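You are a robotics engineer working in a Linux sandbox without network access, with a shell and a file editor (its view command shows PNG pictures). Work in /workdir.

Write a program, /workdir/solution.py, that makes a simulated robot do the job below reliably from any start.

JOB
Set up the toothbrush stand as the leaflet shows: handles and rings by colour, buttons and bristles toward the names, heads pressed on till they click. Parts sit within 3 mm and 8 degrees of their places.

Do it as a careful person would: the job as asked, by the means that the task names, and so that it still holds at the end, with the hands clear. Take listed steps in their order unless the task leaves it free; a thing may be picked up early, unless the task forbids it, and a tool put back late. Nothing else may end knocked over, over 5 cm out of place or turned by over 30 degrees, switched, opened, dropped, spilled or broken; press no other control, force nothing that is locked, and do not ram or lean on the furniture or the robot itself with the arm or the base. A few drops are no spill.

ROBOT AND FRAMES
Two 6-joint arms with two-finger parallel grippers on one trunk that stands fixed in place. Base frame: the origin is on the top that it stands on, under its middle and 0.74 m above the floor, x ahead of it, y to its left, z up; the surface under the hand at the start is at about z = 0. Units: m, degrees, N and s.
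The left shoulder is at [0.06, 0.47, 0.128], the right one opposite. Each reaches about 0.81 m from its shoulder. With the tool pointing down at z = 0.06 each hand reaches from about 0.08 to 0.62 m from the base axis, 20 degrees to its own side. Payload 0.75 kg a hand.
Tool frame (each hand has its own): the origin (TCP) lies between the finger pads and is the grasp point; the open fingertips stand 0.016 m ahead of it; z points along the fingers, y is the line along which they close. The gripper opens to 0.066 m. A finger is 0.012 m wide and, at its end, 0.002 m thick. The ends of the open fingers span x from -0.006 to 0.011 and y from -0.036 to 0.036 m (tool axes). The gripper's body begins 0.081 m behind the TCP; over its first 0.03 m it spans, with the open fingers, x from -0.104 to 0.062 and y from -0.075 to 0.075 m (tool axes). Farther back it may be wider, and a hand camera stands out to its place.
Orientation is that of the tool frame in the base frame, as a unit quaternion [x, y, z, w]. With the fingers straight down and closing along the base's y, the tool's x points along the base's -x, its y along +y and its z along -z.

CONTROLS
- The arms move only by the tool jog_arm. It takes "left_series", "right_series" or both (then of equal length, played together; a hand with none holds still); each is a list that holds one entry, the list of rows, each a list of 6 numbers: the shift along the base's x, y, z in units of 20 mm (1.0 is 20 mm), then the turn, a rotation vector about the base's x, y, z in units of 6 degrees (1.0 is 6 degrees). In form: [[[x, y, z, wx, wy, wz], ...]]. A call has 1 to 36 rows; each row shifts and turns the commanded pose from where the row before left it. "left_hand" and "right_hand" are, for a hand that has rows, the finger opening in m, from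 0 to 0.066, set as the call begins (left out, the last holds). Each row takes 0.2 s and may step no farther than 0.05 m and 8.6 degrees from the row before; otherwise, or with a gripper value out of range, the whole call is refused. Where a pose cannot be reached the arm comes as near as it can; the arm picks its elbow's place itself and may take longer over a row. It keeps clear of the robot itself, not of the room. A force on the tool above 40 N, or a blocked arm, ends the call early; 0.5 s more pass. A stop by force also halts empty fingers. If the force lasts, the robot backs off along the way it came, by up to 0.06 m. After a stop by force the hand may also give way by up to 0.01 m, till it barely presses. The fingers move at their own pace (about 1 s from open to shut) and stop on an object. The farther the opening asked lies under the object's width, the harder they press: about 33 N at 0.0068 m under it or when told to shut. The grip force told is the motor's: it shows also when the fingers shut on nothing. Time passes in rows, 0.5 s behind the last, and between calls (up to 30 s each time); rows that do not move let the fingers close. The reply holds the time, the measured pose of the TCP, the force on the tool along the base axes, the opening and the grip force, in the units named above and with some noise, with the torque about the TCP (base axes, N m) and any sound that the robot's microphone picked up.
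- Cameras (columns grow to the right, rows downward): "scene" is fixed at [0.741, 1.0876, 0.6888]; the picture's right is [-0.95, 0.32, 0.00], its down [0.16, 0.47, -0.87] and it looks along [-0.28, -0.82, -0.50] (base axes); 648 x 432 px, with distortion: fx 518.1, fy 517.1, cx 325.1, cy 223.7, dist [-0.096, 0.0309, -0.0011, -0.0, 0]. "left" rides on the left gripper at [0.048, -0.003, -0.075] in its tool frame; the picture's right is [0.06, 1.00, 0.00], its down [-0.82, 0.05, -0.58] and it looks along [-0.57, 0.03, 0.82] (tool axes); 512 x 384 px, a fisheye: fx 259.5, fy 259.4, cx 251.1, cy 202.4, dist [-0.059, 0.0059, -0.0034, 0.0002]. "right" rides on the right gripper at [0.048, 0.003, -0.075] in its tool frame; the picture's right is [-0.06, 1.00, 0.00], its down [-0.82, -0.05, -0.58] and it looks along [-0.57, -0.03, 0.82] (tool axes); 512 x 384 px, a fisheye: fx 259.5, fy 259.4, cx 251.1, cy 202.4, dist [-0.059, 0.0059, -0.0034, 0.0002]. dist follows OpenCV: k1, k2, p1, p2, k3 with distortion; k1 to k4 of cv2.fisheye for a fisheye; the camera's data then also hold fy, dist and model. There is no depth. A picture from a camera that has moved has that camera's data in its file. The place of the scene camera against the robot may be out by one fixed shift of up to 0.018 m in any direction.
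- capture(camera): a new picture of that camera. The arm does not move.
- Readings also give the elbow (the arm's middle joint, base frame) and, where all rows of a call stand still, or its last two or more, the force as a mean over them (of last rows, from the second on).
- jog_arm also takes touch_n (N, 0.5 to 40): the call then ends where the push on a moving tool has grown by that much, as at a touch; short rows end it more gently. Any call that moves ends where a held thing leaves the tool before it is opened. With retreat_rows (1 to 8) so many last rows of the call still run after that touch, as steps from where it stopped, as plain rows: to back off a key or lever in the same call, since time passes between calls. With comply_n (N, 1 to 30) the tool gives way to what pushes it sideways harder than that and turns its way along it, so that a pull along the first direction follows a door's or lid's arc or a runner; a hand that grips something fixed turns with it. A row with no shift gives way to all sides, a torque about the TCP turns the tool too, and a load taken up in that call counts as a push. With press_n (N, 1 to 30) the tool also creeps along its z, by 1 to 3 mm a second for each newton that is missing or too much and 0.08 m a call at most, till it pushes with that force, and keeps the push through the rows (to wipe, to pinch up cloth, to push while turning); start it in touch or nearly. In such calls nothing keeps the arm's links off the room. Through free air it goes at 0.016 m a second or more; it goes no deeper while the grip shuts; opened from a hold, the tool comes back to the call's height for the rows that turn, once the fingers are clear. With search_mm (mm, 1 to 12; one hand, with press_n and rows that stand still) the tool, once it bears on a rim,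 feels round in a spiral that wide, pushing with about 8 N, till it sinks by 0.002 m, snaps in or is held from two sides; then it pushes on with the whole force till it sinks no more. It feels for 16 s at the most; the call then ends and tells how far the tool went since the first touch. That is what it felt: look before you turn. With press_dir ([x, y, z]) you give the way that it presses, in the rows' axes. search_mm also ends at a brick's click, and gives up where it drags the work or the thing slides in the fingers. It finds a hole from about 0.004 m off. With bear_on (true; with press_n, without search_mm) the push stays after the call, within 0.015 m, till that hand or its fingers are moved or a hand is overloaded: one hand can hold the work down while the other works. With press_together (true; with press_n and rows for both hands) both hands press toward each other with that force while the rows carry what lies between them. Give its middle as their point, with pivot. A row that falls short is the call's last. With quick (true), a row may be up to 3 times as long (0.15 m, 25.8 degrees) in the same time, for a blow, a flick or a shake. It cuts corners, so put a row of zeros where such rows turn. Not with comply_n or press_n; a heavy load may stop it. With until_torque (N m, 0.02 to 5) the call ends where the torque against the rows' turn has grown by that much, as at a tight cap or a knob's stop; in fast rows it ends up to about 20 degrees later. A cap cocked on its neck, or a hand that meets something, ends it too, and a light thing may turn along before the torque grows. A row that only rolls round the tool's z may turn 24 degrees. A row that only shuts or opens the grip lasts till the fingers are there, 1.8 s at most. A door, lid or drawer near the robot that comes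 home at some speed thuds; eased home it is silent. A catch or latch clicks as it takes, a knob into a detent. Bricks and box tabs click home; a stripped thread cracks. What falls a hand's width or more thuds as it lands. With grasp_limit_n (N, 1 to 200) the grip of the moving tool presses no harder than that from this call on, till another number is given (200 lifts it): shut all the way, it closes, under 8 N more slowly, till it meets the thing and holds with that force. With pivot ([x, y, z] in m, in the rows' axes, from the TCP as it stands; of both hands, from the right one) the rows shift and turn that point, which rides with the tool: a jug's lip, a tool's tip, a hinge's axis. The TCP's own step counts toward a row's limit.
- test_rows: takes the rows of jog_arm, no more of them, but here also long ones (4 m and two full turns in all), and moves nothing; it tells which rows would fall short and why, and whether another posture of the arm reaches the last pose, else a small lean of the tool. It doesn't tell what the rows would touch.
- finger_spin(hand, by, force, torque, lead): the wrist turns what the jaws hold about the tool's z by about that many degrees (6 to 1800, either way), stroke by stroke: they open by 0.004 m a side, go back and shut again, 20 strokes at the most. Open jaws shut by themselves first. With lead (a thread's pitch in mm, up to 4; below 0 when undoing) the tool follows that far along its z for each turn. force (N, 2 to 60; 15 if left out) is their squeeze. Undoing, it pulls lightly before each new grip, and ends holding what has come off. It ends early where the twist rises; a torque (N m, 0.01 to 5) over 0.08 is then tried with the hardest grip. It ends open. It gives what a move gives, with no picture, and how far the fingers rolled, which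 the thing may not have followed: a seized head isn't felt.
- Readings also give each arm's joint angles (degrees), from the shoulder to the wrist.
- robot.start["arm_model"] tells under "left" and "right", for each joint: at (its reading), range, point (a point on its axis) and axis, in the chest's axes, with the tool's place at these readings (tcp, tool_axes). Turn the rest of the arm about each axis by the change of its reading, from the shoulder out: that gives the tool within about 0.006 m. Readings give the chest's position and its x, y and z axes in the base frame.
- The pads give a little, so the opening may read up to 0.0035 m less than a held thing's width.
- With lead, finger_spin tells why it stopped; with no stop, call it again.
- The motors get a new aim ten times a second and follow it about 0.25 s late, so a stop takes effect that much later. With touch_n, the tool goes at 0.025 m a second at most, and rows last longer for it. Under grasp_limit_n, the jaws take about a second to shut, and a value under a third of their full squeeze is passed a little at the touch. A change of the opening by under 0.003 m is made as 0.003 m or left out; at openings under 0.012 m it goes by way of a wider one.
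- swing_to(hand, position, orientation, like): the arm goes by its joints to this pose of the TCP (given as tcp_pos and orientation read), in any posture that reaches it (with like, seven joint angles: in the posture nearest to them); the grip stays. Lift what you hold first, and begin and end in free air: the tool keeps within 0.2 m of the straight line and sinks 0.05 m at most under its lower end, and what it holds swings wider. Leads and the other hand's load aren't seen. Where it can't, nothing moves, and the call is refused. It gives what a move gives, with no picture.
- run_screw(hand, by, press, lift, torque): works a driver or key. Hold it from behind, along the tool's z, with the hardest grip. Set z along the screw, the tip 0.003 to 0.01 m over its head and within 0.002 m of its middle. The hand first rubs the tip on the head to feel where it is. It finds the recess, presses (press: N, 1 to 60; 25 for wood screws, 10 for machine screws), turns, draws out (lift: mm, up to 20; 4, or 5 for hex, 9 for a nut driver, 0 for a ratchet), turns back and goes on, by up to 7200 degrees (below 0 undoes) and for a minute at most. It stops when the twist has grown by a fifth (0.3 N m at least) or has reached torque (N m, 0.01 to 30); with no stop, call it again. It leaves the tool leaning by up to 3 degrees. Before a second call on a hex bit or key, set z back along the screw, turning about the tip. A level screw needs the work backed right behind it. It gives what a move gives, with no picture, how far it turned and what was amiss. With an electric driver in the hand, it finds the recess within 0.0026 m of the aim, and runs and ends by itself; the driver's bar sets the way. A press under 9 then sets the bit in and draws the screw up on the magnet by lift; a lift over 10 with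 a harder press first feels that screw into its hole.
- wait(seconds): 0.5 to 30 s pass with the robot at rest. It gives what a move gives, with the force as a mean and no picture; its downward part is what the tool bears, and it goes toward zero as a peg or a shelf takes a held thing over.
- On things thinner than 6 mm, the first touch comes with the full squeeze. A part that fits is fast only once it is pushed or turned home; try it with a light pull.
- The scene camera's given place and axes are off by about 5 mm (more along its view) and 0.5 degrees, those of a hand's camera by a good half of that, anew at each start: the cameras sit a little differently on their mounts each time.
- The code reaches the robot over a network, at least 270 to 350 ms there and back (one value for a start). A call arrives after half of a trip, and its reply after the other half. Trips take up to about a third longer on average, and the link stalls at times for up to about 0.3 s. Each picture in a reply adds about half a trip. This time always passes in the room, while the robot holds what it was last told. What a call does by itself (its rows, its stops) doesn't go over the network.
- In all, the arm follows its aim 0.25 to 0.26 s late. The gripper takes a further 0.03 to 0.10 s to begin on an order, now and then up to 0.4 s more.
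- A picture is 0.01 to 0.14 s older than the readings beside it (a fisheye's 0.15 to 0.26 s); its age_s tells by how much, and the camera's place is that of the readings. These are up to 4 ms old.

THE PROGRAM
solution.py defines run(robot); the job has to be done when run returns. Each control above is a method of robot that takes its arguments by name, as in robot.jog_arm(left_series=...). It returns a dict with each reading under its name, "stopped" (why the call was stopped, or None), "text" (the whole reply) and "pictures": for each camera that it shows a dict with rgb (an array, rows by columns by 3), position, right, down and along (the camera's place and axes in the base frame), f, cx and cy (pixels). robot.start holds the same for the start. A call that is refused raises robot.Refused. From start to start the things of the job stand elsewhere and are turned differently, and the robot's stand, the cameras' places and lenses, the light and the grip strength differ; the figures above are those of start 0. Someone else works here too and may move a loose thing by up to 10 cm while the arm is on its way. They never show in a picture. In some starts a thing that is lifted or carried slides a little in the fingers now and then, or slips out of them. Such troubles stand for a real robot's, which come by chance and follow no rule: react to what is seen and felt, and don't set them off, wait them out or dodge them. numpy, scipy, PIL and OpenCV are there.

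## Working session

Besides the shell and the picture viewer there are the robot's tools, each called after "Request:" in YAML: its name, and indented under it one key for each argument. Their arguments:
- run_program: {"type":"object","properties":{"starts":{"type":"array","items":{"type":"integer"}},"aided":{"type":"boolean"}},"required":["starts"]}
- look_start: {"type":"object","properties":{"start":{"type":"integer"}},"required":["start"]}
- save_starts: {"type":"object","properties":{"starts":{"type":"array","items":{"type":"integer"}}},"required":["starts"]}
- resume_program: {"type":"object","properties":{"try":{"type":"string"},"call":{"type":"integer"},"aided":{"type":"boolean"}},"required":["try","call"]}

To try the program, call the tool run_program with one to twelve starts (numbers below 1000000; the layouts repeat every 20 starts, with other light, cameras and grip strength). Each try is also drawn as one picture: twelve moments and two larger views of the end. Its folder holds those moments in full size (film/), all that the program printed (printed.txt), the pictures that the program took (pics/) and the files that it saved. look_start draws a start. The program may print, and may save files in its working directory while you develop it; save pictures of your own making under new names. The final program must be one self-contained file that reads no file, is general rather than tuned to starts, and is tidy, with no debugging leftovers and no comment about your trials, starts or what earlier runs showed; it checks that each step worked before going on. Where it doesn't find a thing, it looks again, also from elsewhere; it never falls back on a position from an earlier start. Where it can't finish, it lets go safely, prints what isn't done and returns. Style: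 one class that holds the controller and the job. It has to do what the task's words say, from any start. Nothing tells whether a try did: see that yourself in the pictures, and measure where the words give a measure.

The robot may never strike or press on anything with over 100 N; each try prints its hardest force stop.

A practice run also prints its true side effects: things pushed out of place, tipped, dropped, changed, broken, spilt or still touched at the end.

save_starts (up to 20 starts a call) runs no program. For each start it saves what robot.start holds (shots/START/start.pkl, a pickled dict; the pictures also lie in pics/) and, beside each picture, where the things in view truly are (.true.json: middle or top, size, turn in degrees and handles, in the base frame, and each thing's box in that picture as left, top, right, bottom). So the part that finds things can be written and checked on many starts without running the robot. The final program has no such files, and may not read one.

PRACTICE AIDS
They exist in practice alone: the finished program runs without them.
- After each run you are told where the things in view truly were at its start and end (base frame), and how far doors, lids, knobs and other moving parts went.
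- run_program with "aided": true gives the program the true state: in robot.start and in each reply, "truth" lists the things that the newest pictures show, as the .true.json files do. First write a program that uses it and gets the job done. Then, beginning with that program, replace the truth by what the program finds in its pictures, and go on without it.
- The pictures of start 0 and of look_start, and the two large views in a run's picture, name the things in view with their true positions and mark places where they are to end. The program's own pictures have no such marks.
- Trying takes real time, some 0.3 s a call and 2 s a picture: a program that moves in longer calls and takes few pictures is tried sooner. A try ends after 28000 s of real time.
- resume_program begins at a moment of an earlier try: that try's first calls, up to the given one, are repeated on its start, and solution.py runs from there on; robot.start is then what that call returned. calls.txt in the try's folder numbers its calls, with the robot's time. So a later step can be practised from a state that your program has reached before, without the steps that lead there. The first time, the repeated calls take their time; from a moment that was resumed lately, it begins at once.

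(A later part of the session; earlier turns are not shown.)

```bash
cd /workdir && cat src/70_handling.py
```

```text
    # ------------------------------------------------------------ taking and putting

    def pick(self, part, plan):
        """Takes a part as planned, and lifts it unless it only needs turning or pushing where it sits."""
        hand, kind, arm = plan.hand, part.kind, self.arms[plan.hand]
        part.T = plan.T
        grip = (carry(plan.G, PAD) * UP).clip(0, LENGTH[kind])
        planned = shifted(part.T @ plan.G, -carry(part.T, grip))

        def tool_at(height):
            return shifted(planned, carry(part.T, grip) + height * UP)

        self.park(OTHER[hand])
        self.fingers(hand, OPENING[kind])
        high = backward(hand, tool_at(2 * HOVER))
        if self.ease(hand, high) > 0 and self.clearance(hand, high, arm.opening)[0] > 0.012:
            self.go_to_posture(hand, high)
            self.check(hand, part)
        self.travel(hand, tool_at(HOVER))
        self.check(hand, part)
        self.confirm_way(part, hand, tool_at(0))
        self.line(hand, tool_at(0.012))
        self.check(hand, part)
        self.line(hand, tool_at(0.002))
        self.settle(hand, tool_at(0), tolerance=0.0007)
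        stays = plan.final and self.engaged(part) and abs(self.offset(part)[3]) < 30 * DEG
        self.fingers(hand, 0, SQUEEZE[kind])
        self.views = []
        if abs(arm.opening + 0.0015 - plan.width) > 0.004:
            part.fits = 0
            self.loosen(part, 2 * SLIDE_ON_TABLE)
            raise Setback(f'the grip on the {part.name} is amiss')
        if part.base:
            self.loosen(part.base, 0.4 * SLIDE_ON_TABLE)
        self.attach(part, hand, grip)
        if not stays:
            part.clicked = False
            self.line(hand, shifted(self.tool(hand), HOVER * UP), touching=True)
        self.check(hand, part)

    def let_go(self, part, T, spread, base=None):
        """Eases off, opens and lifts the hand; the part is then looked for at T."""
        hand, arm = part.hand, self.arms[part.hand]
        self.line(hand, self.tool(hand), touching=True)
        arm.load, self.views = None, []
        self.relocate(part, T, spread, base)
        part.fits, part.facing = 0, min(part.facing, 2)
        self.fingers(hand, OPENING[part.kind])
        self.line(hand, shifted(self.tool(hand), HOVER * UP), touching=True)
        self.check(hand)

    def set_down(self, part, target, forced=False):
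        """Puts the held part on the table, unless that was only for want of knowing how it is held."""
        hand, unknown = part.hand, not self.is_known(part)

        def tool_at(height):
            return shifted(target, height * UP) @ inverse(part.T)

        self.travel(hand, tool_at(HOVER))
        self.check(hand)
        if unknown and self.is_known(part) and not forced:
            return
        self.confirm_way(part, hand, tool_at(0))
        self.line(hand, tool_at(0.012), part.T[:3, 3])
        self.check(hand)
        self.settle(hand, tool_at(0.004), part.T[:3, 3], 0.002)
        for depth in (0.003, 0.006, 0.009):
            self.line(hand, tool_at(-depth), part.T[:3, 3], step=0.002, touching=True)
            if self.miss(hand, tool_at(-depth), part.T[:3, 3])[2] > 0.0018 and lowest(part.kind, self.where(part)) < 0.001:
                break
        T, falls = self.where(part), tilt_of(target) > DEG
        spread = 0.005 if falls else 0.0015
        self.let_go(part, upright(carry(T, 0.004 * UP) * [1, 1, 0], yaw_of(T)), [spread, spread, 0.0002, 0.002, 0.002, 2 * DEG])

    def confirm_way(self, part, hand, tool):
        if self.merit(hand, part, tool, 4 * DEG) < 0:
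            raise Setback(f'no room to work on the {part.name}')

    def fit_in(self, part, target, final):
        """Brings the held part into its seat and lets it go there; a head is pressed on only if that is final."""
        hand, kind, holder = part.hand, part.kind, part.holder
        spin = upright((0, 0, 0), yaw_of(target) - yaw_of(self.goal(part)))
        loosely = kind == 'head' and not final

        def tool_at(height, aside=np.zeros(3)):
            height = max(height, HEAD_CATCH + 0.002) if loosely else height
            return shifted(self.goal(part) @ spin @ pose(height * UP), aside) @ inverse(part.T)

        if self.engaged(part, 0.008):
            aside = self.aside(part) / 2
            self.line(hand, tool_at(self.offset(part)[1] + 0.001, aside), part.T[:3, 3], touching=True)
        else:
            self.aim_at_seat(part, backward(hand, tool_at(HOVER)))
            self.travel(hand, tool_at(HOVER))
            self.check(hand, holder)
            self.confirm_way(part, hand, tool_at(0))
            self.line(hand, tool_at(ENTRY[kind] + 0.008), part.T[:3, 3])
            aside = self.feel_in(part, tool_at)
        if not loosely:
            self.press_home(part, tool_at, aside)
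        self.loosen(self.stand, 0.4 * SLIDE_ON_TABLE)
        if holder is not self.stand:
            self.loosen(holder, 0.3 * SLIDE_IN_SEAT)
        _, above, _, turned = self.offset(part)
        stuck = min(above, HEAD_CATCH) * (above > 0.003 and kind == 'head' and not part.clicked)
        self.let_go(part, self.goal(part) @ upright(stuck * UP, turned), [0.0003, 0.0003, 0.0012, 0.5 * DEG, 0.5 * DEG, 1.5 * DEG], holder)

    def aside(self, part):
        return (self.where(part) - self.goal(part))[:3, 3] * [1, 1, 0]

    def aim_at_seat(self, part, near):
        """Measures the hole or the shaft from postures close to the one in which the part will go there."""
        holder, views, fitted = part.holder, [], 0
        points = carry(self.goal(part), [[x, y, 0.024] for x, y in ((0, 0), (0.02, 0), (-0.02, 0), (0, 0.02), (0, -0.02))])
        if holder is not self.stand:
            points = carry(holder.T, np.array([[0.07], [0.1], [0.13], [0.146]]) * UP)
        for attempt in range(6):
            view = self.look(part.hand, points, (0.13, 0.22 + 0.03 * attempt), near=near, views=views,
                             skip=self.riders(holder) * (holder is not self.stand))
            if view:
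                views.append(view)
                self.track(view, holder)
                fitted += holder.verdict == FITTED
            if fitted > (part.kind != 'handle'):
                return
        if not fitted:
            holder.lost = True
            raise Setback(f'the {holder.name} cannot be made out')

    def feel_in(self, part, tool_at):
        """Lowers the part lightly at the likeliest place of its seat till it sinks in; tells where that was."""
        hand, entry, play = part.hand, ENTRY[part.kind], PLAY[part.kind]
        guesses = np.c_[self.random.normal(0, 1, (500, 2)) * self.random.choice([0.0008, 0.002], (500, 1)), np.zeros(500)]
        catches = np.exp(-0.5 * np.square(guesses[:, None] - guesses).sum(-1) / (play ** 2 + 0.0004 ** 2))
        belief, aside = np.ones(len(guesses)), np.zeros(3)
        for _ in range(12):
            self.check_hold(part)
            self.settle(hand, tool_at(entry + 0.003, aside), part.T[:3, 3], 0.0003 + 0.3 * play)
            aimed = self.aside(part)
            self.line(hand, tool_at(entry - 0.005, aside), part.T[:3, 3], step=0.002, touching=True)
            tried = self.aside(part)
            if self.offset(part)[1] < entry - 0.002 and self.push_down(part, tool_at, tried) < 0.002:
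                return tried
            if self.engaged(part, 0.008):
                self.check_hold(part)
                if self.engaged(part, 0.008):
                    return tried / 2
            belief *= 1 - 0.75 * np.exp(-0.5 * np.square(guesses - np.linspace(aimed, tried, 6)[:, None]).sum(2).min(0) / play ** 2)
            aside = guesses[(catches @ belief).argmax()]
            self.line(hand, shifted(self.tool(hand), (entry + 0.005 - self.offset(part)[1]) * UP), part.T[:3, 3], touching=True)
        raise Setback(f'the {part.name} does not go in')

    def check_hold(self, part):
        """Looks whether a part that has touched something still sits in the fingers as it did."""
        self.check(part.hand, part.holder)
        if not self.is_seen(part):
            raise Setback(f'the {part.name} has moved in the fingers')

    def push_down(self, part, tool_at, aside, force=0):
        """Lowers a part that has entered its seat as far as it slides; tells how high over the seat it stays."""
        above = self.offset(part)[1]
        for _ in range(6):
            self.line(part.hand, tool_at(max(above - 0.007, -0.002), aside), part.T[:3, 3], step=0.002, force=force, touching=True)
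            before, above = above, self.offset(part)[1]
            if above < 0.0003 or above > before - 0.0012:
                break
        return above

    def press_home(self, part, tool_at, aside):
        """Presses harder and harder till the part is on its seat; a head, till it clicks."""
        for force in range(0, PRESS[part.kind] + 1, 4):
            if part.clicked if part.kind == 'head' else self.offset(part)[1] < 0.0015:
                return
            self.push_down(part, tool_at, aside, force + 8 * (part.kind == 'head'))

    def recover(self):
        """After a setback: notes what has dropped, opens empty hands and lifts them off the work."""
        for hand, arm in self.arms.items():
            part = arm.load
            if self.has_dropped(hand):
                self.relocate(part, pose(self.where(part)[:3, 3] * [1, 1, 0]), np.zeros(6), None)
                part.lost, arm.load, self.views = True, None, []
            if not arm.load and self.reading[hand + '_finger_force'] > 3:
                self.fingers(hand, arm.opening + 0.02)
            if self.clearance(hand, self.true_joints(hand), arm.opening, self.load_of(hand))[0] < 0.01 and not (
                    arm.load and self.engaged(part, 0.008)):
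                self.rise(hand, self.tool(hand)[2, 3] + 0.03)
```

```bash
cd /workdir && cat src/50_motion.py src/55_looking.py
```

```text
    # ------------------------------------------------------------ keeping clear

    def distances(self, hand, points, skip=(), skim=np.inf, beside=PARKED):
        """How far points are from the table, all on it and the other arm in the posture beside.

        A flat top more than skim under a point does not count.
        """
        balls = [POST_BALLS, np.vstack(self.robot_balls(OTHER[hand], beside, OPEN)) + [0, 0, 0, 0.01]]
        height = points[..., 2]
        room = np.where(height > skim, 1, height)
        for thing in self.things:
            if thing in skip or any(one.hand == hand for one in [thing] + self.bases(thing)):
                continue
            if thing.kind in SLABS:
                size = SLABS[thing.kind]
                room = np.minimum(room, np.where(height - size[2] > skim, 1, box_distance(points, thing.T, size * [0.5, 0.5, 1])))
            elif thing.kind == 'leaflet':
                room = np.minimum(room, solid_distance(points, carry(thing.T, LEAFLET_BULK)) - 0.005)
            if thing.kind in PART_BALLS or thing.kind == 'board':
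                balls.append(self.balls_of(thing))
        return np.minimum(room, ball_distance(points, np.vstack(balls)))

    def clearance(self, hand, q, opening, load=None, skip=(), grasping=False, beside=PARKED):
        """The least distance from the arm in postures q to anything else.

        load is (kind, pose in the tool's frame) of what it carries. When grasping, the fingertips
        may skim the table and the slabs.
        """
        q = np.atleast_2d(q)
        balls = tool_balls(opening)
        if load:
            balls = np.vstack([balls, np.c_[carry(load[1], PART_BALLS[load[0]][:, :3]), PART_BALLS[load[0]][:, 3]]])
        tool, (upper, fore) = carry(forward(hand, q), balls[:, :3]), arm_balls(hand, q)
        points = np.concatenate([tool, upper, fore], 1)
        radii = np.r_[balls[:, 3], np.full(points.shape[1] - len(balls), LINK_RADIUS)]
        skim = np.where(grasping & (radii < 0.007), radii - 0.002, np.inf)
        from_base = np.linalg.norm(points[..., :2] - SHOULDER[hand][:2], axis=-1)
        ends = np.minimum(points[..., 1] - self.table[0, 1], self.table[1, 1] - points[..., 1]) + self.overhang
        unseen = np.where((from_base > 0.15) & (self.ceiling > 0), points[..., 2] - self.ceiling, 1)
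        room = np.min([self.distances(hand, points, skip, skim, beside), ends, unseen], 0)
        # The robot guards against meeting itself by its own readings, and with a margin.
        read = carry(forward(hand, q - self.arms[hand].error[OFFSETS]), balls[:, :3])
        upper_arm = np.linalg.norm(tool[:, :, None] - upper[:, None], axis=-1).min(-1) - LINK_RADIUS
        itself = np.minimum(upper_arm, base_distance(read - SHOULDER[hand] * [1, 1, 0])) - 0.019
        room[:, :len(balls)] = np.minimum(room[:, :len(balls)], itself)
        return np.nan_to_num((room - radii).min(1), nan=-1)

    def ease(self, hand, q):
        """How far postures are from the joints' ends, from singular ones and from those that could not be reached."""
        barred = np.min([np.abs(q[..., :len(one)] - one).max(-1) - 8 * DEG for one in self.arms[hand].barred + [[np.inf]]], 0)
        q = q - self.arms[hand].error[OFFSETS]
        low = np.maximum(JOINT_RANGE[0] + 6 * DEG, np.array([-180, -180, 24, -180, 14, -180]) * DEG)
        high = JOINT_RANGE[1] - np.array([6, 5, 8, 6, 7, 6]) * DEG
        out = about(1, q[..., 1])[..., 0, :] @ UPPER_ARM + FOREARM * np.sin(q[..., 1] + q[..., 2])
        return np.nan_to_num(np.min([np.minimum(q - low, high - q).min(-1), (out - 0.1) / FOREARM, barred], 0), nan=-1)

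    def load_of(self, hand):
        thing = self.arms[hand].load
        return (thing.kind, thing.T) if thing else None

    def route(self, hand, goal):
        """Postures that lead from here to the posture goal through free air; the way that it came is one choice."""
        start, weights = self.true_joints(hand), np.array([0.5, 0.5, 0.35, 0.12, 0.15, 0.06])

        def room(q):
            return self.clearance(hand, q, self.arms[hand].opening, self.load_of(hand), beside=self.arms[OTHER[hand]].q)

        def through(corners):
            legs = [np.linspace(a, b, int(np.linalg.norm((b - a) * weights) / 0.012) + 2)[1:]
                    for a, b in zip([start] + corners, corners + [goal])]
            return np.vstack(legs)

        def shortfall(path):
            gone = np.cumsum(np.linalg.norm(np.diff(np.vstack([start, path]), axis=0) * weights, axis=1))
            wanted = np.minimum(np.minimum(ends[0] - 0.003 + 0.15 * gone, ends[1] - 0.003 + 0.15 * (gone[-1] - gone)), 0.03)
            return max((wanted - room(path)).max(), min(least_ease, 0) - 2 * DEG - self.ease(hand, path).min())

        def raised(q, lift):
            for inward in (0, 0.4, 0.8, 1.2):
                T = forward(hand, q)
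                back = unit((SHOULDER[hand] - T[:3, 3]) * [1, 1, 0])
                above = backward(hand, shifted(T, lift * (UP + inward * back)))
                if self.ease(hand, above) > -3 * DEG:
                    return [above]
            return []

        options = [raised(start, a) * (a > 0) + raised(goal, b) * (b > 0) for a, b in (
            (0, 0), (0.05, 0), (0, 0.05), (0.05, 0.05), (0.12, 0.05), (0.05, 0.12), (0.12, 0.12), (0.2, 0.1),
            (0.1, 0.2), (0.2, 0.2), (0.28, 0.28))]
        trail = self.arms[hand].trail
        options += [trail[::-1][:n] + raised(goal, 0.1) for n in range(2, len(trail) + 1)]
        random, ends, least_ease = self.random, room([start, goal]), self.ease(hand, np.array([start, goal])).min() - DEG
        for _ in range(150):
            middle = start + (goal - start) * random.uniform(0, 1, 6)
            middle[1:3] = random.uniform([-50, 45], [15, 100]) * DEG
            middle[4] = random.uniform(30, 100) * DEG
            options.append(raised(start, random.uniform(0.02, 0.15)) + [middle] + raised(goal, random.uniform(0.02, 0.15)))
        best = (0.012, None, None)
        for corners in options:
            path = through(corners)
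            lacking = shortfall(path)
            if lacking < best[0] and room(path).min() > min(0.006, ends.min() - 0.004):
                best = (lacking, path, corners)
            if best[0] <= 0:
                break
        if best[1] is None:
            self.arms[hand].barred += [goal[:3]] * (goal is not PARKED)
            raise Setback(f'no free way for the {hand} arm')
        trail[:] = (trail + [start] + best[2] + [goal])[-16:]
        return best[1]

    # ------------------------------------------------------------ moving

    @staticmethod
    def friction(hand, q):
        """Half the band within which each joint's command may move without moving the joint."""
        return FRICTION + FRICTION_PER_LOAD * np.abs(weight_torque(hand, q))

    def send(self, hand, aims, pace=0.04, rest=2, **options):
        """Plays commanded poses as rows, no row longer than pace."""
        arm, rows = self.arms[hand], []
        for aim in aims:
            d = gap(arm.aim, aim)
            n = int(max(np.linalg.norm(d[:3]) / pace, np.linalg.norm(d[3:]) / (8 * DEG))) + 1
            rows += [(d / n / np.array([0.02] * 3 + [6 * DEG] * 3)).tolist()] * n
            arm.aim = aim
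        rows += [[0.0] * 6] * rest
        for i in range(0, len(rows), 36):
            try:
                self.take_reading(self.robot.jog_arm(**{hand + '_series': [rows[i:i + 36]]}, **options))
            except self.robot.Refused as refusal:
                self.guess_aim(hand)
                raise Setback(f'a move was refused: {refusal}')
            stopped = self.reading['stopped']
            if stopped:
                self.guess_aim(hand)
                arm.aim = self.read_pose(hand)
                self.overhang -= 0.015 * ('arm on something' in stopped and abs(self.reading[hand + '_elbow'][1]) > 0.5)
                raise Setback(f'the {hand} arm was stopped: {stopped}')
            if 'out of reach' in self.reading['text']:
                arm.barred += [self.posture_for(hand, arm.aim)] * (len(rows) > rest)
                self.guess_aim(hand)
                raise Setback(f'the {hand} arm fell short')
            if self.has_dropped(hand):
                raise Setback(f'the {arm.load.name} slipped out')

    def guess_aim(self, hand):
        """Takes the commanded pose to be the one that holds the arm where it is, and learns its lag anew."""
        arm = self.arms[hand]
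        arm.aim = forward(hand, arm.q - SAG * weight_torque(hand, arm.q))
        arm.lag, arm.doubt = np.tile([0.0, 1.0], (6, 1)), np.tile(np.diag([DEG ** 2, 0.3 ** 2]), (6, 1, 1))

    def has_dropped(self, hand):
        arm = self.arms[hand]
        return bool(arm.load) and (arm.opening < 0.003 or 'left the tool' in str(self.reading['stopped']))

    def follow(self, hand, path, pace=0.04, touching=False, push=np.zeros(6), **options):
        """Leads the joints along true postures, making up for their sag and their friction.

        push holds further torques for the joints. Unless the tool is touching something, what the
        joints then fall short by is learnt for the next move.
        """
        arm = self.arms[hand]
        before = last = arm.q
        way, aims = np.zeros(6), []
        for true in path:
            q = true - self.joint_error(hand, true)
            moving = np.abs(q - last) > 0.02 * DEG
            way, last = np.where(moving, np.sign(q - last), way), np.where(moving, q, last)
            friction = self.friction(hand, q)
            lead = arm.lag[:, 0] + arm.lag[:, 1] * friction * way + SAG * (push - weight_torque(hand, q))
            aims.append(forward(hand, q + lead))
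        self.send(hand, aims, pace, **options)
        if not touching:
            short, moved = q - arm.q, arm.q - before
            if np.abs(short).max() > 8 * DEG:
                self.guess_aim(hand)
                raise Setback(f'the {hand} arm did not arrive')
            slipped = np.sign(moved) * ((way == 0) & (np.abs(moved) > 0.3 * DEG))
            slope = np.c_[np.abs(way + slipped), friction * (way + slipped)]
            arm.doubt += np.diag([0.012 * np.abs(moved).max() + 0.03 * DEG, 0.02]) ** 2
            spread = np.einsum('jab,jb->ja', arm.doubt, slope)
            gain = spread / ((spread * slope).sum(1) + self.scatter(hand, q) ** 2)[:, None]
            arm.lag = arm.lag + gain * (short - arm.lag[:, 1] * friction * slipped)[:, None]
            arm.doubt -= gain[:, :, None] * spread[:, None]

    def scatter(self, hand, q):
        """How far from its aim each joint comes to rest by chance."""
        return 0.08 * DEG + 0.2 * self.friction(hand, q)

    def posture_for(self, hand, T):
        """The true posture near the present one that puts the tool at T."""
        return joints_near(hand, nudged(T, -self.arms[hand].error[WANDER]), self.true_joints(hand))

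    def line(self, hand, T, point=PAD, step=0.004, force=0.0, **options):
        """Moves the tool straight to T, there to push down with the given force.

        Each joint that moves adds scatter, so those that would help less than that in bringing the
        given point of the tool to its place are held still.
        """
        here, start = self.tool(hand), self.true_joints(hand)
        d = gap(here, T)
        n = int(max(np.linalg.norm(d[:3]) / step, np.linalg.norm(d[3:]) / (2 * DEG))) + 1
        parts = np.r_[0.1, np.arange(1, n + 1)] / n if n > 1 else np.ones(1)
        path = np.array([self.posture_for(hand, nudged(here, d * part)) for part in parts])
        J = lever(T[:3, :3] @ point) @ jacobian(hand, path[-1])
        matters = J * np.array([1, 1, 0.3, 0.03, 0.03, 0.02])[:, None]
        noise = np.square(matters * self.scatter(hand, start)).sum(0)
        options_of_joints = []
        for used in JOINT_SETS:
            change = (start - path[-1]) * ~used
            change[used] = np.linalg.lstsq(matters[:, used], -matters @ change, rcond=None)[0]
            options_of_joints.append((np.square(matters @ change).sum() + noise[used].sum(), used, change))
        _, used, change = min(options_of_joints, key=lambda option: option[0])
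        path = np.where(used, path + parts[:, None] * change, start)
        self.follow(hand, path, push=-force * J[2], **options)

    def miss(self, hand, T, point=PAD):
        """How far the given point of the tool is from where it is at pose T."""
        return carry(self.tool(hand), point) - carry(T, point)

    def settle(self, hand, T, point=PAD, tolerance=0.0004, tries=4):
        """Brings the tool to T, till the given point of it is over its place within tolerance."""
        arm = self.arms[hand]
        lag, held_up = arm.lag, True
        for attempt in range(tries):
            off = np.linalg.norm(self.miss(hand, T, point) * [1, 1, 0.3])
            if off < tolerance * (1 + attempt / tries) and np.linalg.norm(gap(self.tool(hand), T)[3:]) < 1.5 * DEG:
                return
            self.line(hand, T, point)
            held_up &= self.miss(hand, T, point)[2] > 0.004
        if held_up:
            arm.lag = lag
            raise Setback(f'something is in the {hand} hand\'s way')

    def travel(self, hand, T):
        goal = backward(hand, T)
        if self.ease(hand, goal) < -4.5 * DEG:
            raise Setback(f'out of the {hand} arm\'s reach')
        self.go_to_posture(hand, goal)

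    def go_to_posture(self, hand, goal):
        path = self.route(hand, goal)
        keep = np.unique(np.r_[np.arange(1, len(path), 2), len(path) - 2, len(path) - 1].clip(0))
        self.follow(hand, path[keep], rest=3)

    def fingers(self, hand, opening, force=200):
        self.send(hand, [], rest=6, grasp_limit_n=force, **{hand + '_hand': float(np.clip(opening, 0, OPEN))})

    # ------------------------------------------------------------ choosing where to look from

    def sight(self, hand, cameras, points, skip=()):
        """Which of the points the hand's camera would see from each of these poses."""
        view = self.arms[hand].view
        self.aim_view(view)
        mask, load = self.hand_mask(view, self.arms[hand].opening), self.load_of(hand)
        if load:
            balls = PART_BALLS[load[0]]
            self.draw_balls(mask, view, np.c_[carry(view.T @ inverse(self.mount(hand)) @ load[1], balls[:, :3]), balls[:, 3]])
        clear = cv2.erode(1 - mask.astype(np.float32), np.ones((25, 25)), borderValue=0)
        seen = sample(clear, pixels(view, carry(inverse(cameras), points))) > 0.5
        i, j = np.nonzero(seen)
        toward = cameras[i, :3, 3] - points[j]
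        far, gone = np.linalg.norm(toward, axis=1), np.full(len(i), 0.004)
        for _ in range(12 if len(i) else 0):
            room = self.distances(hand, points[j] + toward * (gone / far)[:, None], skip)
            seen[i, j] &= room > 0
            gone = np.minimum(gone + np.maximum(room, 0.006), far)
        return seen

    def viewpoint(self, hand, points, span, near=None, views=(), skip=(), normals=None):
        """A posture from which the camera sees the points well, and otherwise than in views.

        It is close to the posture near, if one is given, and faces the points' normals, if they have any.
        """
        n, random, mount = 4500, self.random, self.mount(hand)
        home = self.true_joints(hand) if near is None else near
        R = hand_axes(random.uniform(-np.pi, np.pi, n), random.uniform(-35, 65, n) * DEG) @ about(0, random.normal(0, 0.2, n))
        R[::4] = Rotation.from_rotvec(random.normal(0, 0.2, (len(R[::4]), 3))).as_matrix() @ forward(hand, home)[:3, :3]
        ray = unit(np.c_[random.uniform(-0.5, 0.5, n), random.uniform(-0.55, -0.15, n), np.ones(n)]) @ mount[:3, :3].T
        reach = np.einsum('nij,nj->ni', R, mount[:3, 3] + ray * random.uniform(*span, (n, 1)))
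        aimed = random.integers(len(points), size=n)
        tools = pose(points[aimed] - reach, R)
        cameras, q = tools @ mount, backward(hand, tools)
        toward = cameras[:, None, :3, 3] - points
        worth = np.exp(-(0.3 if near is None else 1) * np.linalg.norm((q - home) * [1, 1, 1, 0.6, 0.6, 0.3], axis=1))
        worth = worth[:, None] / (0.1 + np.linalg.norm(toward, axis=-1))
        toward = unit(toward)
        if normals is not None:
            worth = worth * np.clip((toward * normals).sum(-1) - 0.6, 0, 0.35)
        for view in views:
            shown = sample(1 - view.blocked.astype(np.float32), project(view, points)) > 0.5
            worth = worth * (1 - 0.8 * shown * np.maximum((toward * unit(view.T[:3, 3] - points)).sum(-1), 0) ** 4)
        order = np.flatnonzero((self.ease(hand, q) > 0) & (worth.sum(1) > 0))
        order = order[np.argsort(-worth[order].sum(1) * random.uniform(0.4, 1, len(order)))][:400]
        if len(order):
            order = order[self.clearance(hand, q[order], self.arms[hand].opening, self.load_of(hand)) > 0.02][:60]
        if not len(order):
            return None
        worth = (worth[order] * self.sight(hand, cameras[order], points, skip)).sum(1)
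        return q[order[worth.argmax()]] if worth.max() > 0 else None

    def look(self, hand, points, span, **wishes):
        """Goes to a good viewpoint and takes a picture; None where there is none."""
        q = self.viewpoint(hand, points, span, **wishes)
        if q is None:
            return None
        self.park(OTHER[hand])
        self.go_to_posture(hand, q)
        return self.capture(hand)

    def park(self, hand):
        if np.abs(self.true_joints(hand) - PARKED).max() > 5 * DEG:
            self.go_to_posture(hand, PARKED)

    def rise(self, hand, height):
        """Lifts the tool straight up to this height, leaning it outward as far as its reach asks."""
        tool = self.tool(hand)
        axis = np.cross(unit((tool[:3, 3] - SHOULDER[hand]) * [1, 1, 0]), UP)
        lifted = [nudged(tool, np.r_[max(height - tool[2, 3], 0) * UP, axis * lean]) for lean in np.arange(0, 50, 5) * DEG]
        ease = self.ease(hand, backward(hand, np.array(lifted)))
        self.line(hand, lifted[np.minimum(ease, 0).argmax()], step=0.02)

    def table_points(self, spacing, margin=0.03):
        x, y = (np.arange(low + margin, high - margin, spacing) for low, high in self.table.T)
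        return np.stack(np.meshgrid(x, y, [0.015]), -1).reshape(-1, 3)
```

```bash
cd /workdir && cat src/57_tracking.py
```

```text
    # ------------------------------------------------------------ keeping track of things

    def slides(self, view, part):
        """The likeliest new poses of a held part: turned about the line of the pads, and shifted along their faces."""
        slope = np.stack(np.gradient(cv2.GaussianBlur(view.image, (0, 0), 0.8), axis=(1, 0)), -1)
        across = np.linalg.norm(slope @ about(2, np.arange(8) * np.pi / 8)[:, :2, 0].T.astype(np.float32), axis=2)
        edges = ndimage.maximum_filter(np.clip((across - np.roll(across, 4, -1)) / 4, 0, 1), (3, 3, 1))
        free, tool = 1 - self.hidden_mask(view, part), self.tool(part.hand)
        axis = self.where(part)[:3, 2]
        down, aside = np.stack(np.meshgrid(np.arange(-0.008, 0.0081, 0.0005), np.arange(-0.004, 0.0041, 0.002))).reshape(2, -1)
        shifts, pivot = np.outer(down, axis) + np.outer(aside, np.cross(axis, tool[:3, 1])), PAD - [0, 0, 0.005]
        found = []
        for angle in np.arange(-45, 46, 1.5) * DEG:
            T = tool @ pose(pivot, about(1, angle)) @ pose(-pivot) @ part.T
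            eye = carry(inverse(T), view.T[:3, 3])
            points, along = outline(part.kind, eye, 4 * np.linalg.norm(eye) / view.focal[0])[:2]
            du, dv = (project(view, carry(T, points + 1e-4 * along)) - project(view, carry(T, points))).T
            ways = np.round(np.arctan2(du, -dv) * 8 / np.pi).astype(int) % 8
            uv = project(view, carry(T, points) + shifts[:, None])
            u, v = np.moveaxis(np.round(uv).astype(int).clip(0, np.array(free.shape[::-1]) - 1), -1, 0)
            score = (edges[v, u, ways] * free[v, u]).sum(1) / (free[v, u].sum(1) + 0.2 * len(points) + 1)
            score -= 0.1 * np.abs(angle) + 4 * np.abs(down) + 20 * np.abs(aside)
            found.append((score.max(), shifted(T, shifts[score.argmax()])))
        return [T for _, T in sorted(found, key=lambda one: -one[0])[:12:2]]

    def find_in_hand(self, view, part):
        """Tells whether a held part has slid between the pads, and notes where to."""
        tool, here = self.tool(part.hand), self.where(part)

        def fitted(T, prior):
            fit = self.fit(view, part, T, prior)
            if not fit:
                return 0, T
            T = nudged(T, fit.nudge)
            telling, turned = 0.1 + fit.normals[:, 1] ** 2, np.linalg.norm(np.cross(T[:3, 2], here[:3, 2]))
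            return telling @ fit.good / (telling.sum() + 2) - (0.8 if part.kind == 'head' else 0.15) * min(turned, 0.15), T

        unmoved = fitted(here, self.seeming_doubt(view, part))[0]
        if unmoved > (0.55 if part.kind == 'head' else 0.7):
            return False
        free = np.kron(np.eye(2), tool[:3, :3]) * SLIDE_IN_HAND
        quality, T = max((fitted(T, free @ free.T) for T in [here] + self.slides(view, part)), key=lambda one: one[0])
        part.slid = (unmoved, quality)  # DEV
        if quality < max(unmoved + 0.18, 0.55):
            return False
        part.T = inverse(tool) @ T
        self.loosen(part, SLIDE_IN_HAND)
        fit = self.fit(view, part, T, self.seeming_doubt(view, part))
        return bool(fit) and self.absorb(view, part, fit)

    def measure(self, view, thing):
        """Observes a thing; if the view does not fit, tries whether it has slid a little."""
        if thing.hand:
            return FITTED if self.find_in_hand(view, thing) else self.observe(view, thing)
        verdict = self.observe(view, thing)
        if verdict in (FITTED, HIDDEN) or thing.kind == 'leaflet':
            return verdict
        kept = self.covariance.copy(), thing.steady
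        for scale in (1, 3):
            self.loosen(thing, scale * (SLIDE_IN_SEAT if thing.base and thing.kind != 'ring' else SLIDE_ON_TABLE))
            if self.observe(view, thing, 0.72) == FITTED:
                return FITTED
        self.covariance, thing.steady = kept
        return verdict

    def track(self, view, *wanted):
        """Measures the wanted things and all else that a view shows close by; raises a setback if one is gone."""
        eye = view.T[:3, 3]
        far = [np.linalg.norm(self.where(thing)[:3, 3] - eye) / (0.3 if thing.kind in PROFILES else 0.6) for thing in self.things]
        rank = [(not thing.hand, thing.kind not in SLABS, self.is_worn(thing), thing not in wanted, d)
                for thing, d in zip(self.things, far)]
        for i in sorted(range(len(rank)), key=rank.__getitem__):
            thing = self.things[i]
            thing.verdict = HIDDEN
            if thing.lost or any(base.lost or base.hand for base in self.bases(thing)) or (far[i] > 1 and thing not in wanted):
                continue
            urgent = thing in wanted or thing.hand or thing.kind in SLABS
            thing.verdict = (self.see_ring if self.is_worn(thing) else self.measure if urgent else self.observe)(view, thing)
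            thing.fits += thing.verdict == FITTED
            if thing.verdict == FITTED or (thing.hand and thing.verdict != GONE):
                self.see_facing(view, thing)
            if thing.verdict == GONE:
                thing.missed += 3 if thing in wanted and not thing.hand and not self.is_worn(thing) else 1
            elif thing.verdict == FITTED or (thing.verdict == THERE and not thing.hand):
                thing.missed, thing.excused = 0, False
            if thing.missed > 2 and not thing.hand:
                # What it sits on may have been moved, unless the view shows that in its place.
                bases = self.bases(thing)
                thing.excused = bool(bases) and not thing.excused and all(base.verdict != FITTED for base in bases)
                (bases[-1] if thing.excused else thing).lost = view.veto = True
        if view.veto:
            self.views = [kept for kept in self.views if kept.veto]
            raise Setback('something is not where it was')

    @staticmethod
    def is_worn(thing):
        return thing.kind == 'ring' and thing.base is thing.holder

    def see_facing(self, view, thing):
        if thing.kind in FACED and tilt_of(self.where(thing)) < 15 * DEG:
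            (self.see_button if thing.kind == 'handle' else self.see_bristles)(view, thing)

    def check(self, hand, *wanted):
        self.track(self.capture(hand), *wanted)

    def features(self, thing):
        """Points of a thing that a view of it should show."""
        if thing.kind == 'stand':
            return carry(thing.T, np.c_[HOLE_X, np.zeros(5), np.full(5, 0.034)])
        if self.is_worn(thing):
            return self.features(thing.holder)
        return carry(thing.T, np.array([0.35, 0.7, 1.0])[:, None] * LENGTH[thing.kind] * UP)

    def facing_features(self, part):
        """Points and normals of the places where a part may show which way it faces."""
        if part.kind == 'head':
            return carry(part.T, [[0, 0, 0.092], [0, 0, 0.094]]), np.array([UP, UP])
        angles = np.zeros(1) if part.facing else np.arange(0, 360, 45) * DEG
        radial = np.c_[np.sin(angles), -np.cos(angles), 0 * angles]
        return carry(part.T, 0.017 * radial + BUTTON_Z * UP), unit(radial + 0.35 * UP) @ part.T[:3, :3].T

    def hands_for(self, point):
        return sorted(HANDS, key=lambda hand: abs(np.linalg.norm(point - SHOULDER[hand]) - 0.35))

    def study(self, part):
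        """Looks at a part from close by, till two views agree on where it is and which way it faces."""
        views, hands = [], self.hands_for(part.T[:3, 3])
        worn, seated = self.is_worn(part), part.base is part.holder
        unsettled = part.kind == 'ring' and not worn
        for attempt in range(12):
            facing = part.kind in FACED and tilt_of(part.T) < 15 * DEG and part.facing < 2 + seated
            if part.fits > (not worn) and not facing and not unsettled:
                return
            points, normals = self.facing_features(part) if facing and attempt % 4 < 3 else (self.features(part), None)
            view = self.look(hands[attempt // 4 % 2], points, (0.12, 0.2 + 0.01 * attempt), views=views, normals=normals,
                             skip=self.riders(part.holder if worn else part) * (normals is None))
            if view is None:
                continue
            views.append(view)
            self.track(view, part, *[part.holder] * worn)
            if len(views) in (2, 5) and not seated and (unsettled or not part.fits):
                unsettled = False
                if not self.find(part, views):
                    raise Setback(f'the {part.name} is not where it seemed to be')
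                part.fits = sum(self.observe(seen, part) == FITTED for seen in views)
            if facing and part.kind == 'head' and not part.facing and len(views) > 1:
                self.face_head(views, part)
        part.fits += seated and not part.missed
        if not part.fits:
            part.lost = True
            raise Setback(f'the {part.name} cannot be made out')

    def locate(self):
        """Looks for what is lost: round where it was last, then all over the table."""
        for attempt in range(10):
            lost = [thing for thing in self.things if thing.lost and thing not in self.given_up]
            if lost and self.views:
                self.find_all([thing for thing in lost if not any(base in lost for base in self.bases(thing))], self.views)
                lost = [thing for thing in lost if thing.lost]
            self.ceiling = max([HEIGHTS[thing.kind] for thing in lost], default=0)
            if not lost:
                return
            last, points = lost[0].T[:3, 3], self.table_points(0.04)
            close = np.linalg.norm((points - last)[:, :2], axis=1) < 0.1 + 0.04 * attempt
            points = points[close] if attempt < 6 and last[2] > -0.5 and close.any() else self.table_points(0.07)
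            for hand in self.hands_for(last)[:1 + (attempt > 1)]:
                view = self.look(hand, points, (0.22, 0.4) if attempt < 4 else (0.3, 0.55), views=self.views)
                if view and not self.stand.lost:
                    self.observe(view, self.stand)
            if attempt == 2:
                self.capture('scene')
        self.given_up += lost
        self.ceiling = 0

    def survey(self):
        """Lifts the hands, looks the table over from above, and sets both arms by the stand."""
        for hand in HANDS:
            self.fingers(hand, OPEN)
            self.rise(hand, HEIGHTS['leaflet'] + 0.05)
        for hand in HANDS:
            self.park(hand)
            self.fit_fingers(self.capture(hand))
        self.views = []
        self.find_table([self.capture('scene')])
        for attempt in range(6):
            place, score = max((self.search(self.stand, [view]) for view in self.views), key=lambda found: found[1])
            points = self.table_points(0.06)
            points = points[(np.abs(points[:, 1]) < 0.5) & (points[:, 0] > -0.1)]
            if score > FOUND['stand']:
                points = np.vstack([points[np.abs(points[:, 0] - place[0, 3]) < 0.3],
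                                    carry(place, np.linspace([-0.16, 0, 0.035], [0.16, 0, 0.035], 40))])
            for hand in HANDS:
                for _ in range(1 if attempt else 3):
                    view = self.look(hand, points, (0.35, 0.6), views=[view for view in self.views if view.name == hand])
                    if view:
                        self.fit_fingers(view)
            agreed = [view.name for view in self.find_stand(self.views)]
            if all(hand in agreed for hand in HANDS):
                break
        if self.stand.lost:
            raise Setback('the stand cannot be found')
        self.find_table(self.views)
        self.locate()
        heads = [head for head in self.heads if head.base is self.board]
        if sum(carry(inverse(self.board.T), head.T[:3, 3])[0] for head in heads) < 0:
            self.spin(self.board, np.pi, 0)
        for head in heads:
            self.spin(head, yaw_of(self.board.T) - yaw_of(head.T), 10 * DEG)

    def calibrate(self, hand):
        """Looks at the stand from several sides, which tells what is wrong in the arm's readings."""
        views = []
        for _ in range(4):
            view = self.look(hand, self.features(self.stand), (0.16, 0.3), views=views)
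            if view:
                views.append(view)
                self.fit_fingers(view)
                self.track(view, self.stand)
```

```bash
cd /workdir && ls runs/ && grep -n "SETBACK\|plan \|in_place\|TEXT" runs/023_start92/trace.txt | cut -c1-150 | tail -90
```

```text
002_start8
003_start13
004_start10
004_start11
004_start17
005_start11
006_start11
007_start11
008_start11
009_start11
010_start31
010_start8
011_start8
012_start8
013_start8
014_start20
014_start21
014_start22
014_start36
016_start24
016_start25
016_start31
016_start32
016_start35
017_start28
017_start30
018_start20
018_start22
018_start28
018_start30
019_start22
019_start28
020_start60
020_start68
021_start0
021_start8
022_start69
022_start88
023_start82
023_start83
023_start85
023_start92
52:   in_place yhand False [302.4  -3.8   0.1  16.2] 2 e[0,4,0]y-2
53:   plan yhand left final pitch 0 w 0.028 worth 1.42
60:   plan yhand* left final pitch -2 w None worth 1.10
75:   in_place yhand True [ 0.4 -0.1  0.3 -0.3] 3 e[6,3,0]y-0
79:   in_place phand False [298.8  -4.1   0.   -4. ] 3 e[0,6,-1]y0
80:   plan phand left final pitch 15 w 0.028 worth 1.50
87:   plan phand* left final pitch 16 w None worth 1.10
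104:   in_place phand True [0.3 0.1 0.2 0.6] 3 e[5,4,0]y1
108:   in_place bhand False [185.9  -4.1   0.1  11.2] 2 e[0,2,0]y0
109:   plan bhand left final pitch 15 w 0.028 worth 1.50
116:   plan bhand* left final pitch 15 w None worth 1.10
132:   in_place bhand True [ 0.3 -0.7  0.1 -0.7] 3 e[4,3,-1]y1
136:   in_place thand False [171.7  -3.9   0.2 -11.4] 3 e[1,5,-1]y1
137:   plan thand left final pitch 15 w 0.028 worth 1.50
144:   plan thand* left final pitch 15 w None worth 1.10
150:SETBACK 189 the teal handle has moved in the fingers
153:   plan thand* left relay [0.39 0.48] pitch 15 w None worth 0.70
157:SETBACK 198 something is in the left hand's way
160:   plan thand* left relay [0.23 0.57] pitch 15 w None worth 0.70
164:   TEXT 204 ['stopped in row 8 (left hand): the force on the tool passed its limit at 43 N (the readings are from after the stop); the commanded p
165:SETBACK 204 the left arm was stopped: stopped in row 8 (left hand): the force on the tool passed its limit at 43 N (the readings are from after th
168:   plan thand* left relay [0.45 0.46] pitch 15 w None worth 0.70
172:SETBACK 213 something is in the left hand's way
175:   plan thand* left relay [0.46 0.43] pitch 15 w None worth 0.70
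179:SETBACK 222 something is in the left hand's way
182:   plan thand* left relay [0.27 0.46] pitch 15 w None worth 0.70
186:   TEXT 231 ['stopped in row 4 (left hand): the held thing left the tool; the commanded pose is now the measured one']
187:SETBACK 231 the left arm was stopped: stopped in row 4 (left hand): the held thing left the tool; the commanded pose is now the measured one
189:   plan thand* left relay [0.28 0.58] pitch 15 w None worth 0.70
191:SETBACK 232 the teal handle slipped out
199:   in_place thand False [199.9   3.6  90.8 143.4] 0 e[-3,4,-1]y-94t91/91
200:   plan thand left relay [0.25 0.48] pitch 60 w 0.028 worth 0.96
207:   plan thand* left relay [0.39 0.5 ] pitch 60 w None worth 0.70
217:   in_place thand False [381.2  -9.6   0.1 -34.3] 2 e[-4,6,-1]y-0
218:   plan thand left final pitch 30 w 0.028 worth 1.71
225:   plan thand* left final pitch 31 w None worth 1.26
241:   in_place thand True [ 0.3 -0.4  0.2  0.4] 3 e[3,3,0]y1
248:   in_place yring False [ 214.4 -117.4    0.3   -0. ] 0 e[9,3,0]
249:   plan yring right final pitch 10 w 0.018 worth 1.47
256:   plan yring* right final pitch 10 w None worth 1.10
270:   in_place yring True [0. 0. 0. 0.] 0 e[5,4,1]
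277:   in_place pring False [ 356.3 -129.7    0.6   -0. ] 0 e[9,1,0]t0/180
278:   plan pring right final pitch 10 w 0.018 worth 1.47
285:   plan pring* right final pitch 11 w None worth 1.10
299:   in_place pring True [ 0.  0.  0. -0.] 0 e[3,3,0]t0/180
306:   in_place bring False [ 317.2 -116.4    0.6    0. ] 0 e[9,4,0]
307:   plan bring left final pitch 30 w 0.018 worth 1.37
314:   plan bring* left final pitch 30 w None worth 1.10
328:   in_place bring True [ 0.  0.  0. -0.] 0 e[3,3,0]
335:   in_place tring False [ 320.2 -128.3    0.2   -0. ] 0 e[7,3,0]
336:   plan tring left final pitch 10 w 0.018 worth 1.46
343:   plan tring* left final pitch 12 w None worth 1.10
357:   in_place tring True [ 0.  0.  0. -0.] 0 e[3,4,0]
363:   in_place head0 False [ 320.3 -127.7    0.3    8.4] 2 e[9,2,0]y2
364:   plan head0 right final pitch 50 w 0.011 worth 1.29
371:   plan head0* right final pitch 50 w None worth 1.10
388:   TEXT 498 ['heard: snap']
395:   in_place head0 True [ 0.1  1.8  0.8 -1.6] 3 e[4,4,3]y0
399:   in_place head1 False [ 352.6 -126.8    0.1    7. ] 3 e[8,3,0]y1
400:   plan head1 right final pitch 60 w 0.011 worth 0.64
406:   plan head1* right final pitch 59 w None worth 0.86
427:   TEXT 547 ['heard: snap']
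434:   in_place head1 True [ 0.1  0.8  0.5 -1. ] 3 e[4,3,2]y1
440:   in_place head2 False [ 396.3 -126.3    0.2    7.4] 2 e[9,4,0]y1
441:   plan head2 right relay [0.28 0.05] pitch 10 w 0.011 worth 1.05
448:   plan head2* right relay [ 0.15 -0.18] pitch 10 w None worth 0.70
456:   in_place head2 False [ 312.4 -138.7    0.2   81.3] 3 e[7,4,0]y0
457:   plan head2 left final pitch 30 w 0.011 worth 1.28
464:   plan head2* left final pitch 30 w None worth 1.10
493:SETBACK 636 something is not where it was
503:   in_place head2 False [  77.9 -131.4   93.4 -139.2] 0 e[1,4,-3]y-152t93/91
504:SETBACK 646 no way to handle the head
508:   in_place head2 False [  77.9 -131.4   93.4 -139.2] 0 e[1,4,-3]y-152t93/91
509:SETBACK 646 no way to handle the head
513:   in_place head2 False [  77.9 -131.4   93.4 -139.2] 0 e[1,4,-3]y-152t93/91
514:SETBACK 646 no way to handle the head
518:   in_place head2 False [  77.9 -131.4   93.4 -139.2] 0 e[1,4,-3]y-152t93/91
519:SETBACK 646 no way to handle the head
523:   in_place head2 False [  77.9 -131.4   93.4 -139.2] 0 e[1,4,-3]y-152t93/91
524:SETBACK 646 no way to handle the head
528:   in_place head3 False [ 452.  -127.7    0.2    6.9] 2 e[9,4,0]y1
529:   plan head3 right relay [0.28 0.04] pitch 10 w 0.011 worth 1.02
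536:   plan head3* right relay [ 0.15 -0.18] pitch 11 w None worth 0.70
540:SETBACK 671 something is in the right hand's way
543:   plan head3* right relay [ 0.2  -0.18] pitch 11 w None worth 0.69
547:SETBACK 680 something is in the right hand's way
550:   plan head3* right relay [ 0.17 -0.19] pitch 14 w None worth 0.65
554:SETBACK 689 something is in the right hand's way
557:   plan head3* right relay [ 0.25 -0.17] pitch 12 w None worth 0.70
561:SETBACK 698 something is in the right hand's way
```

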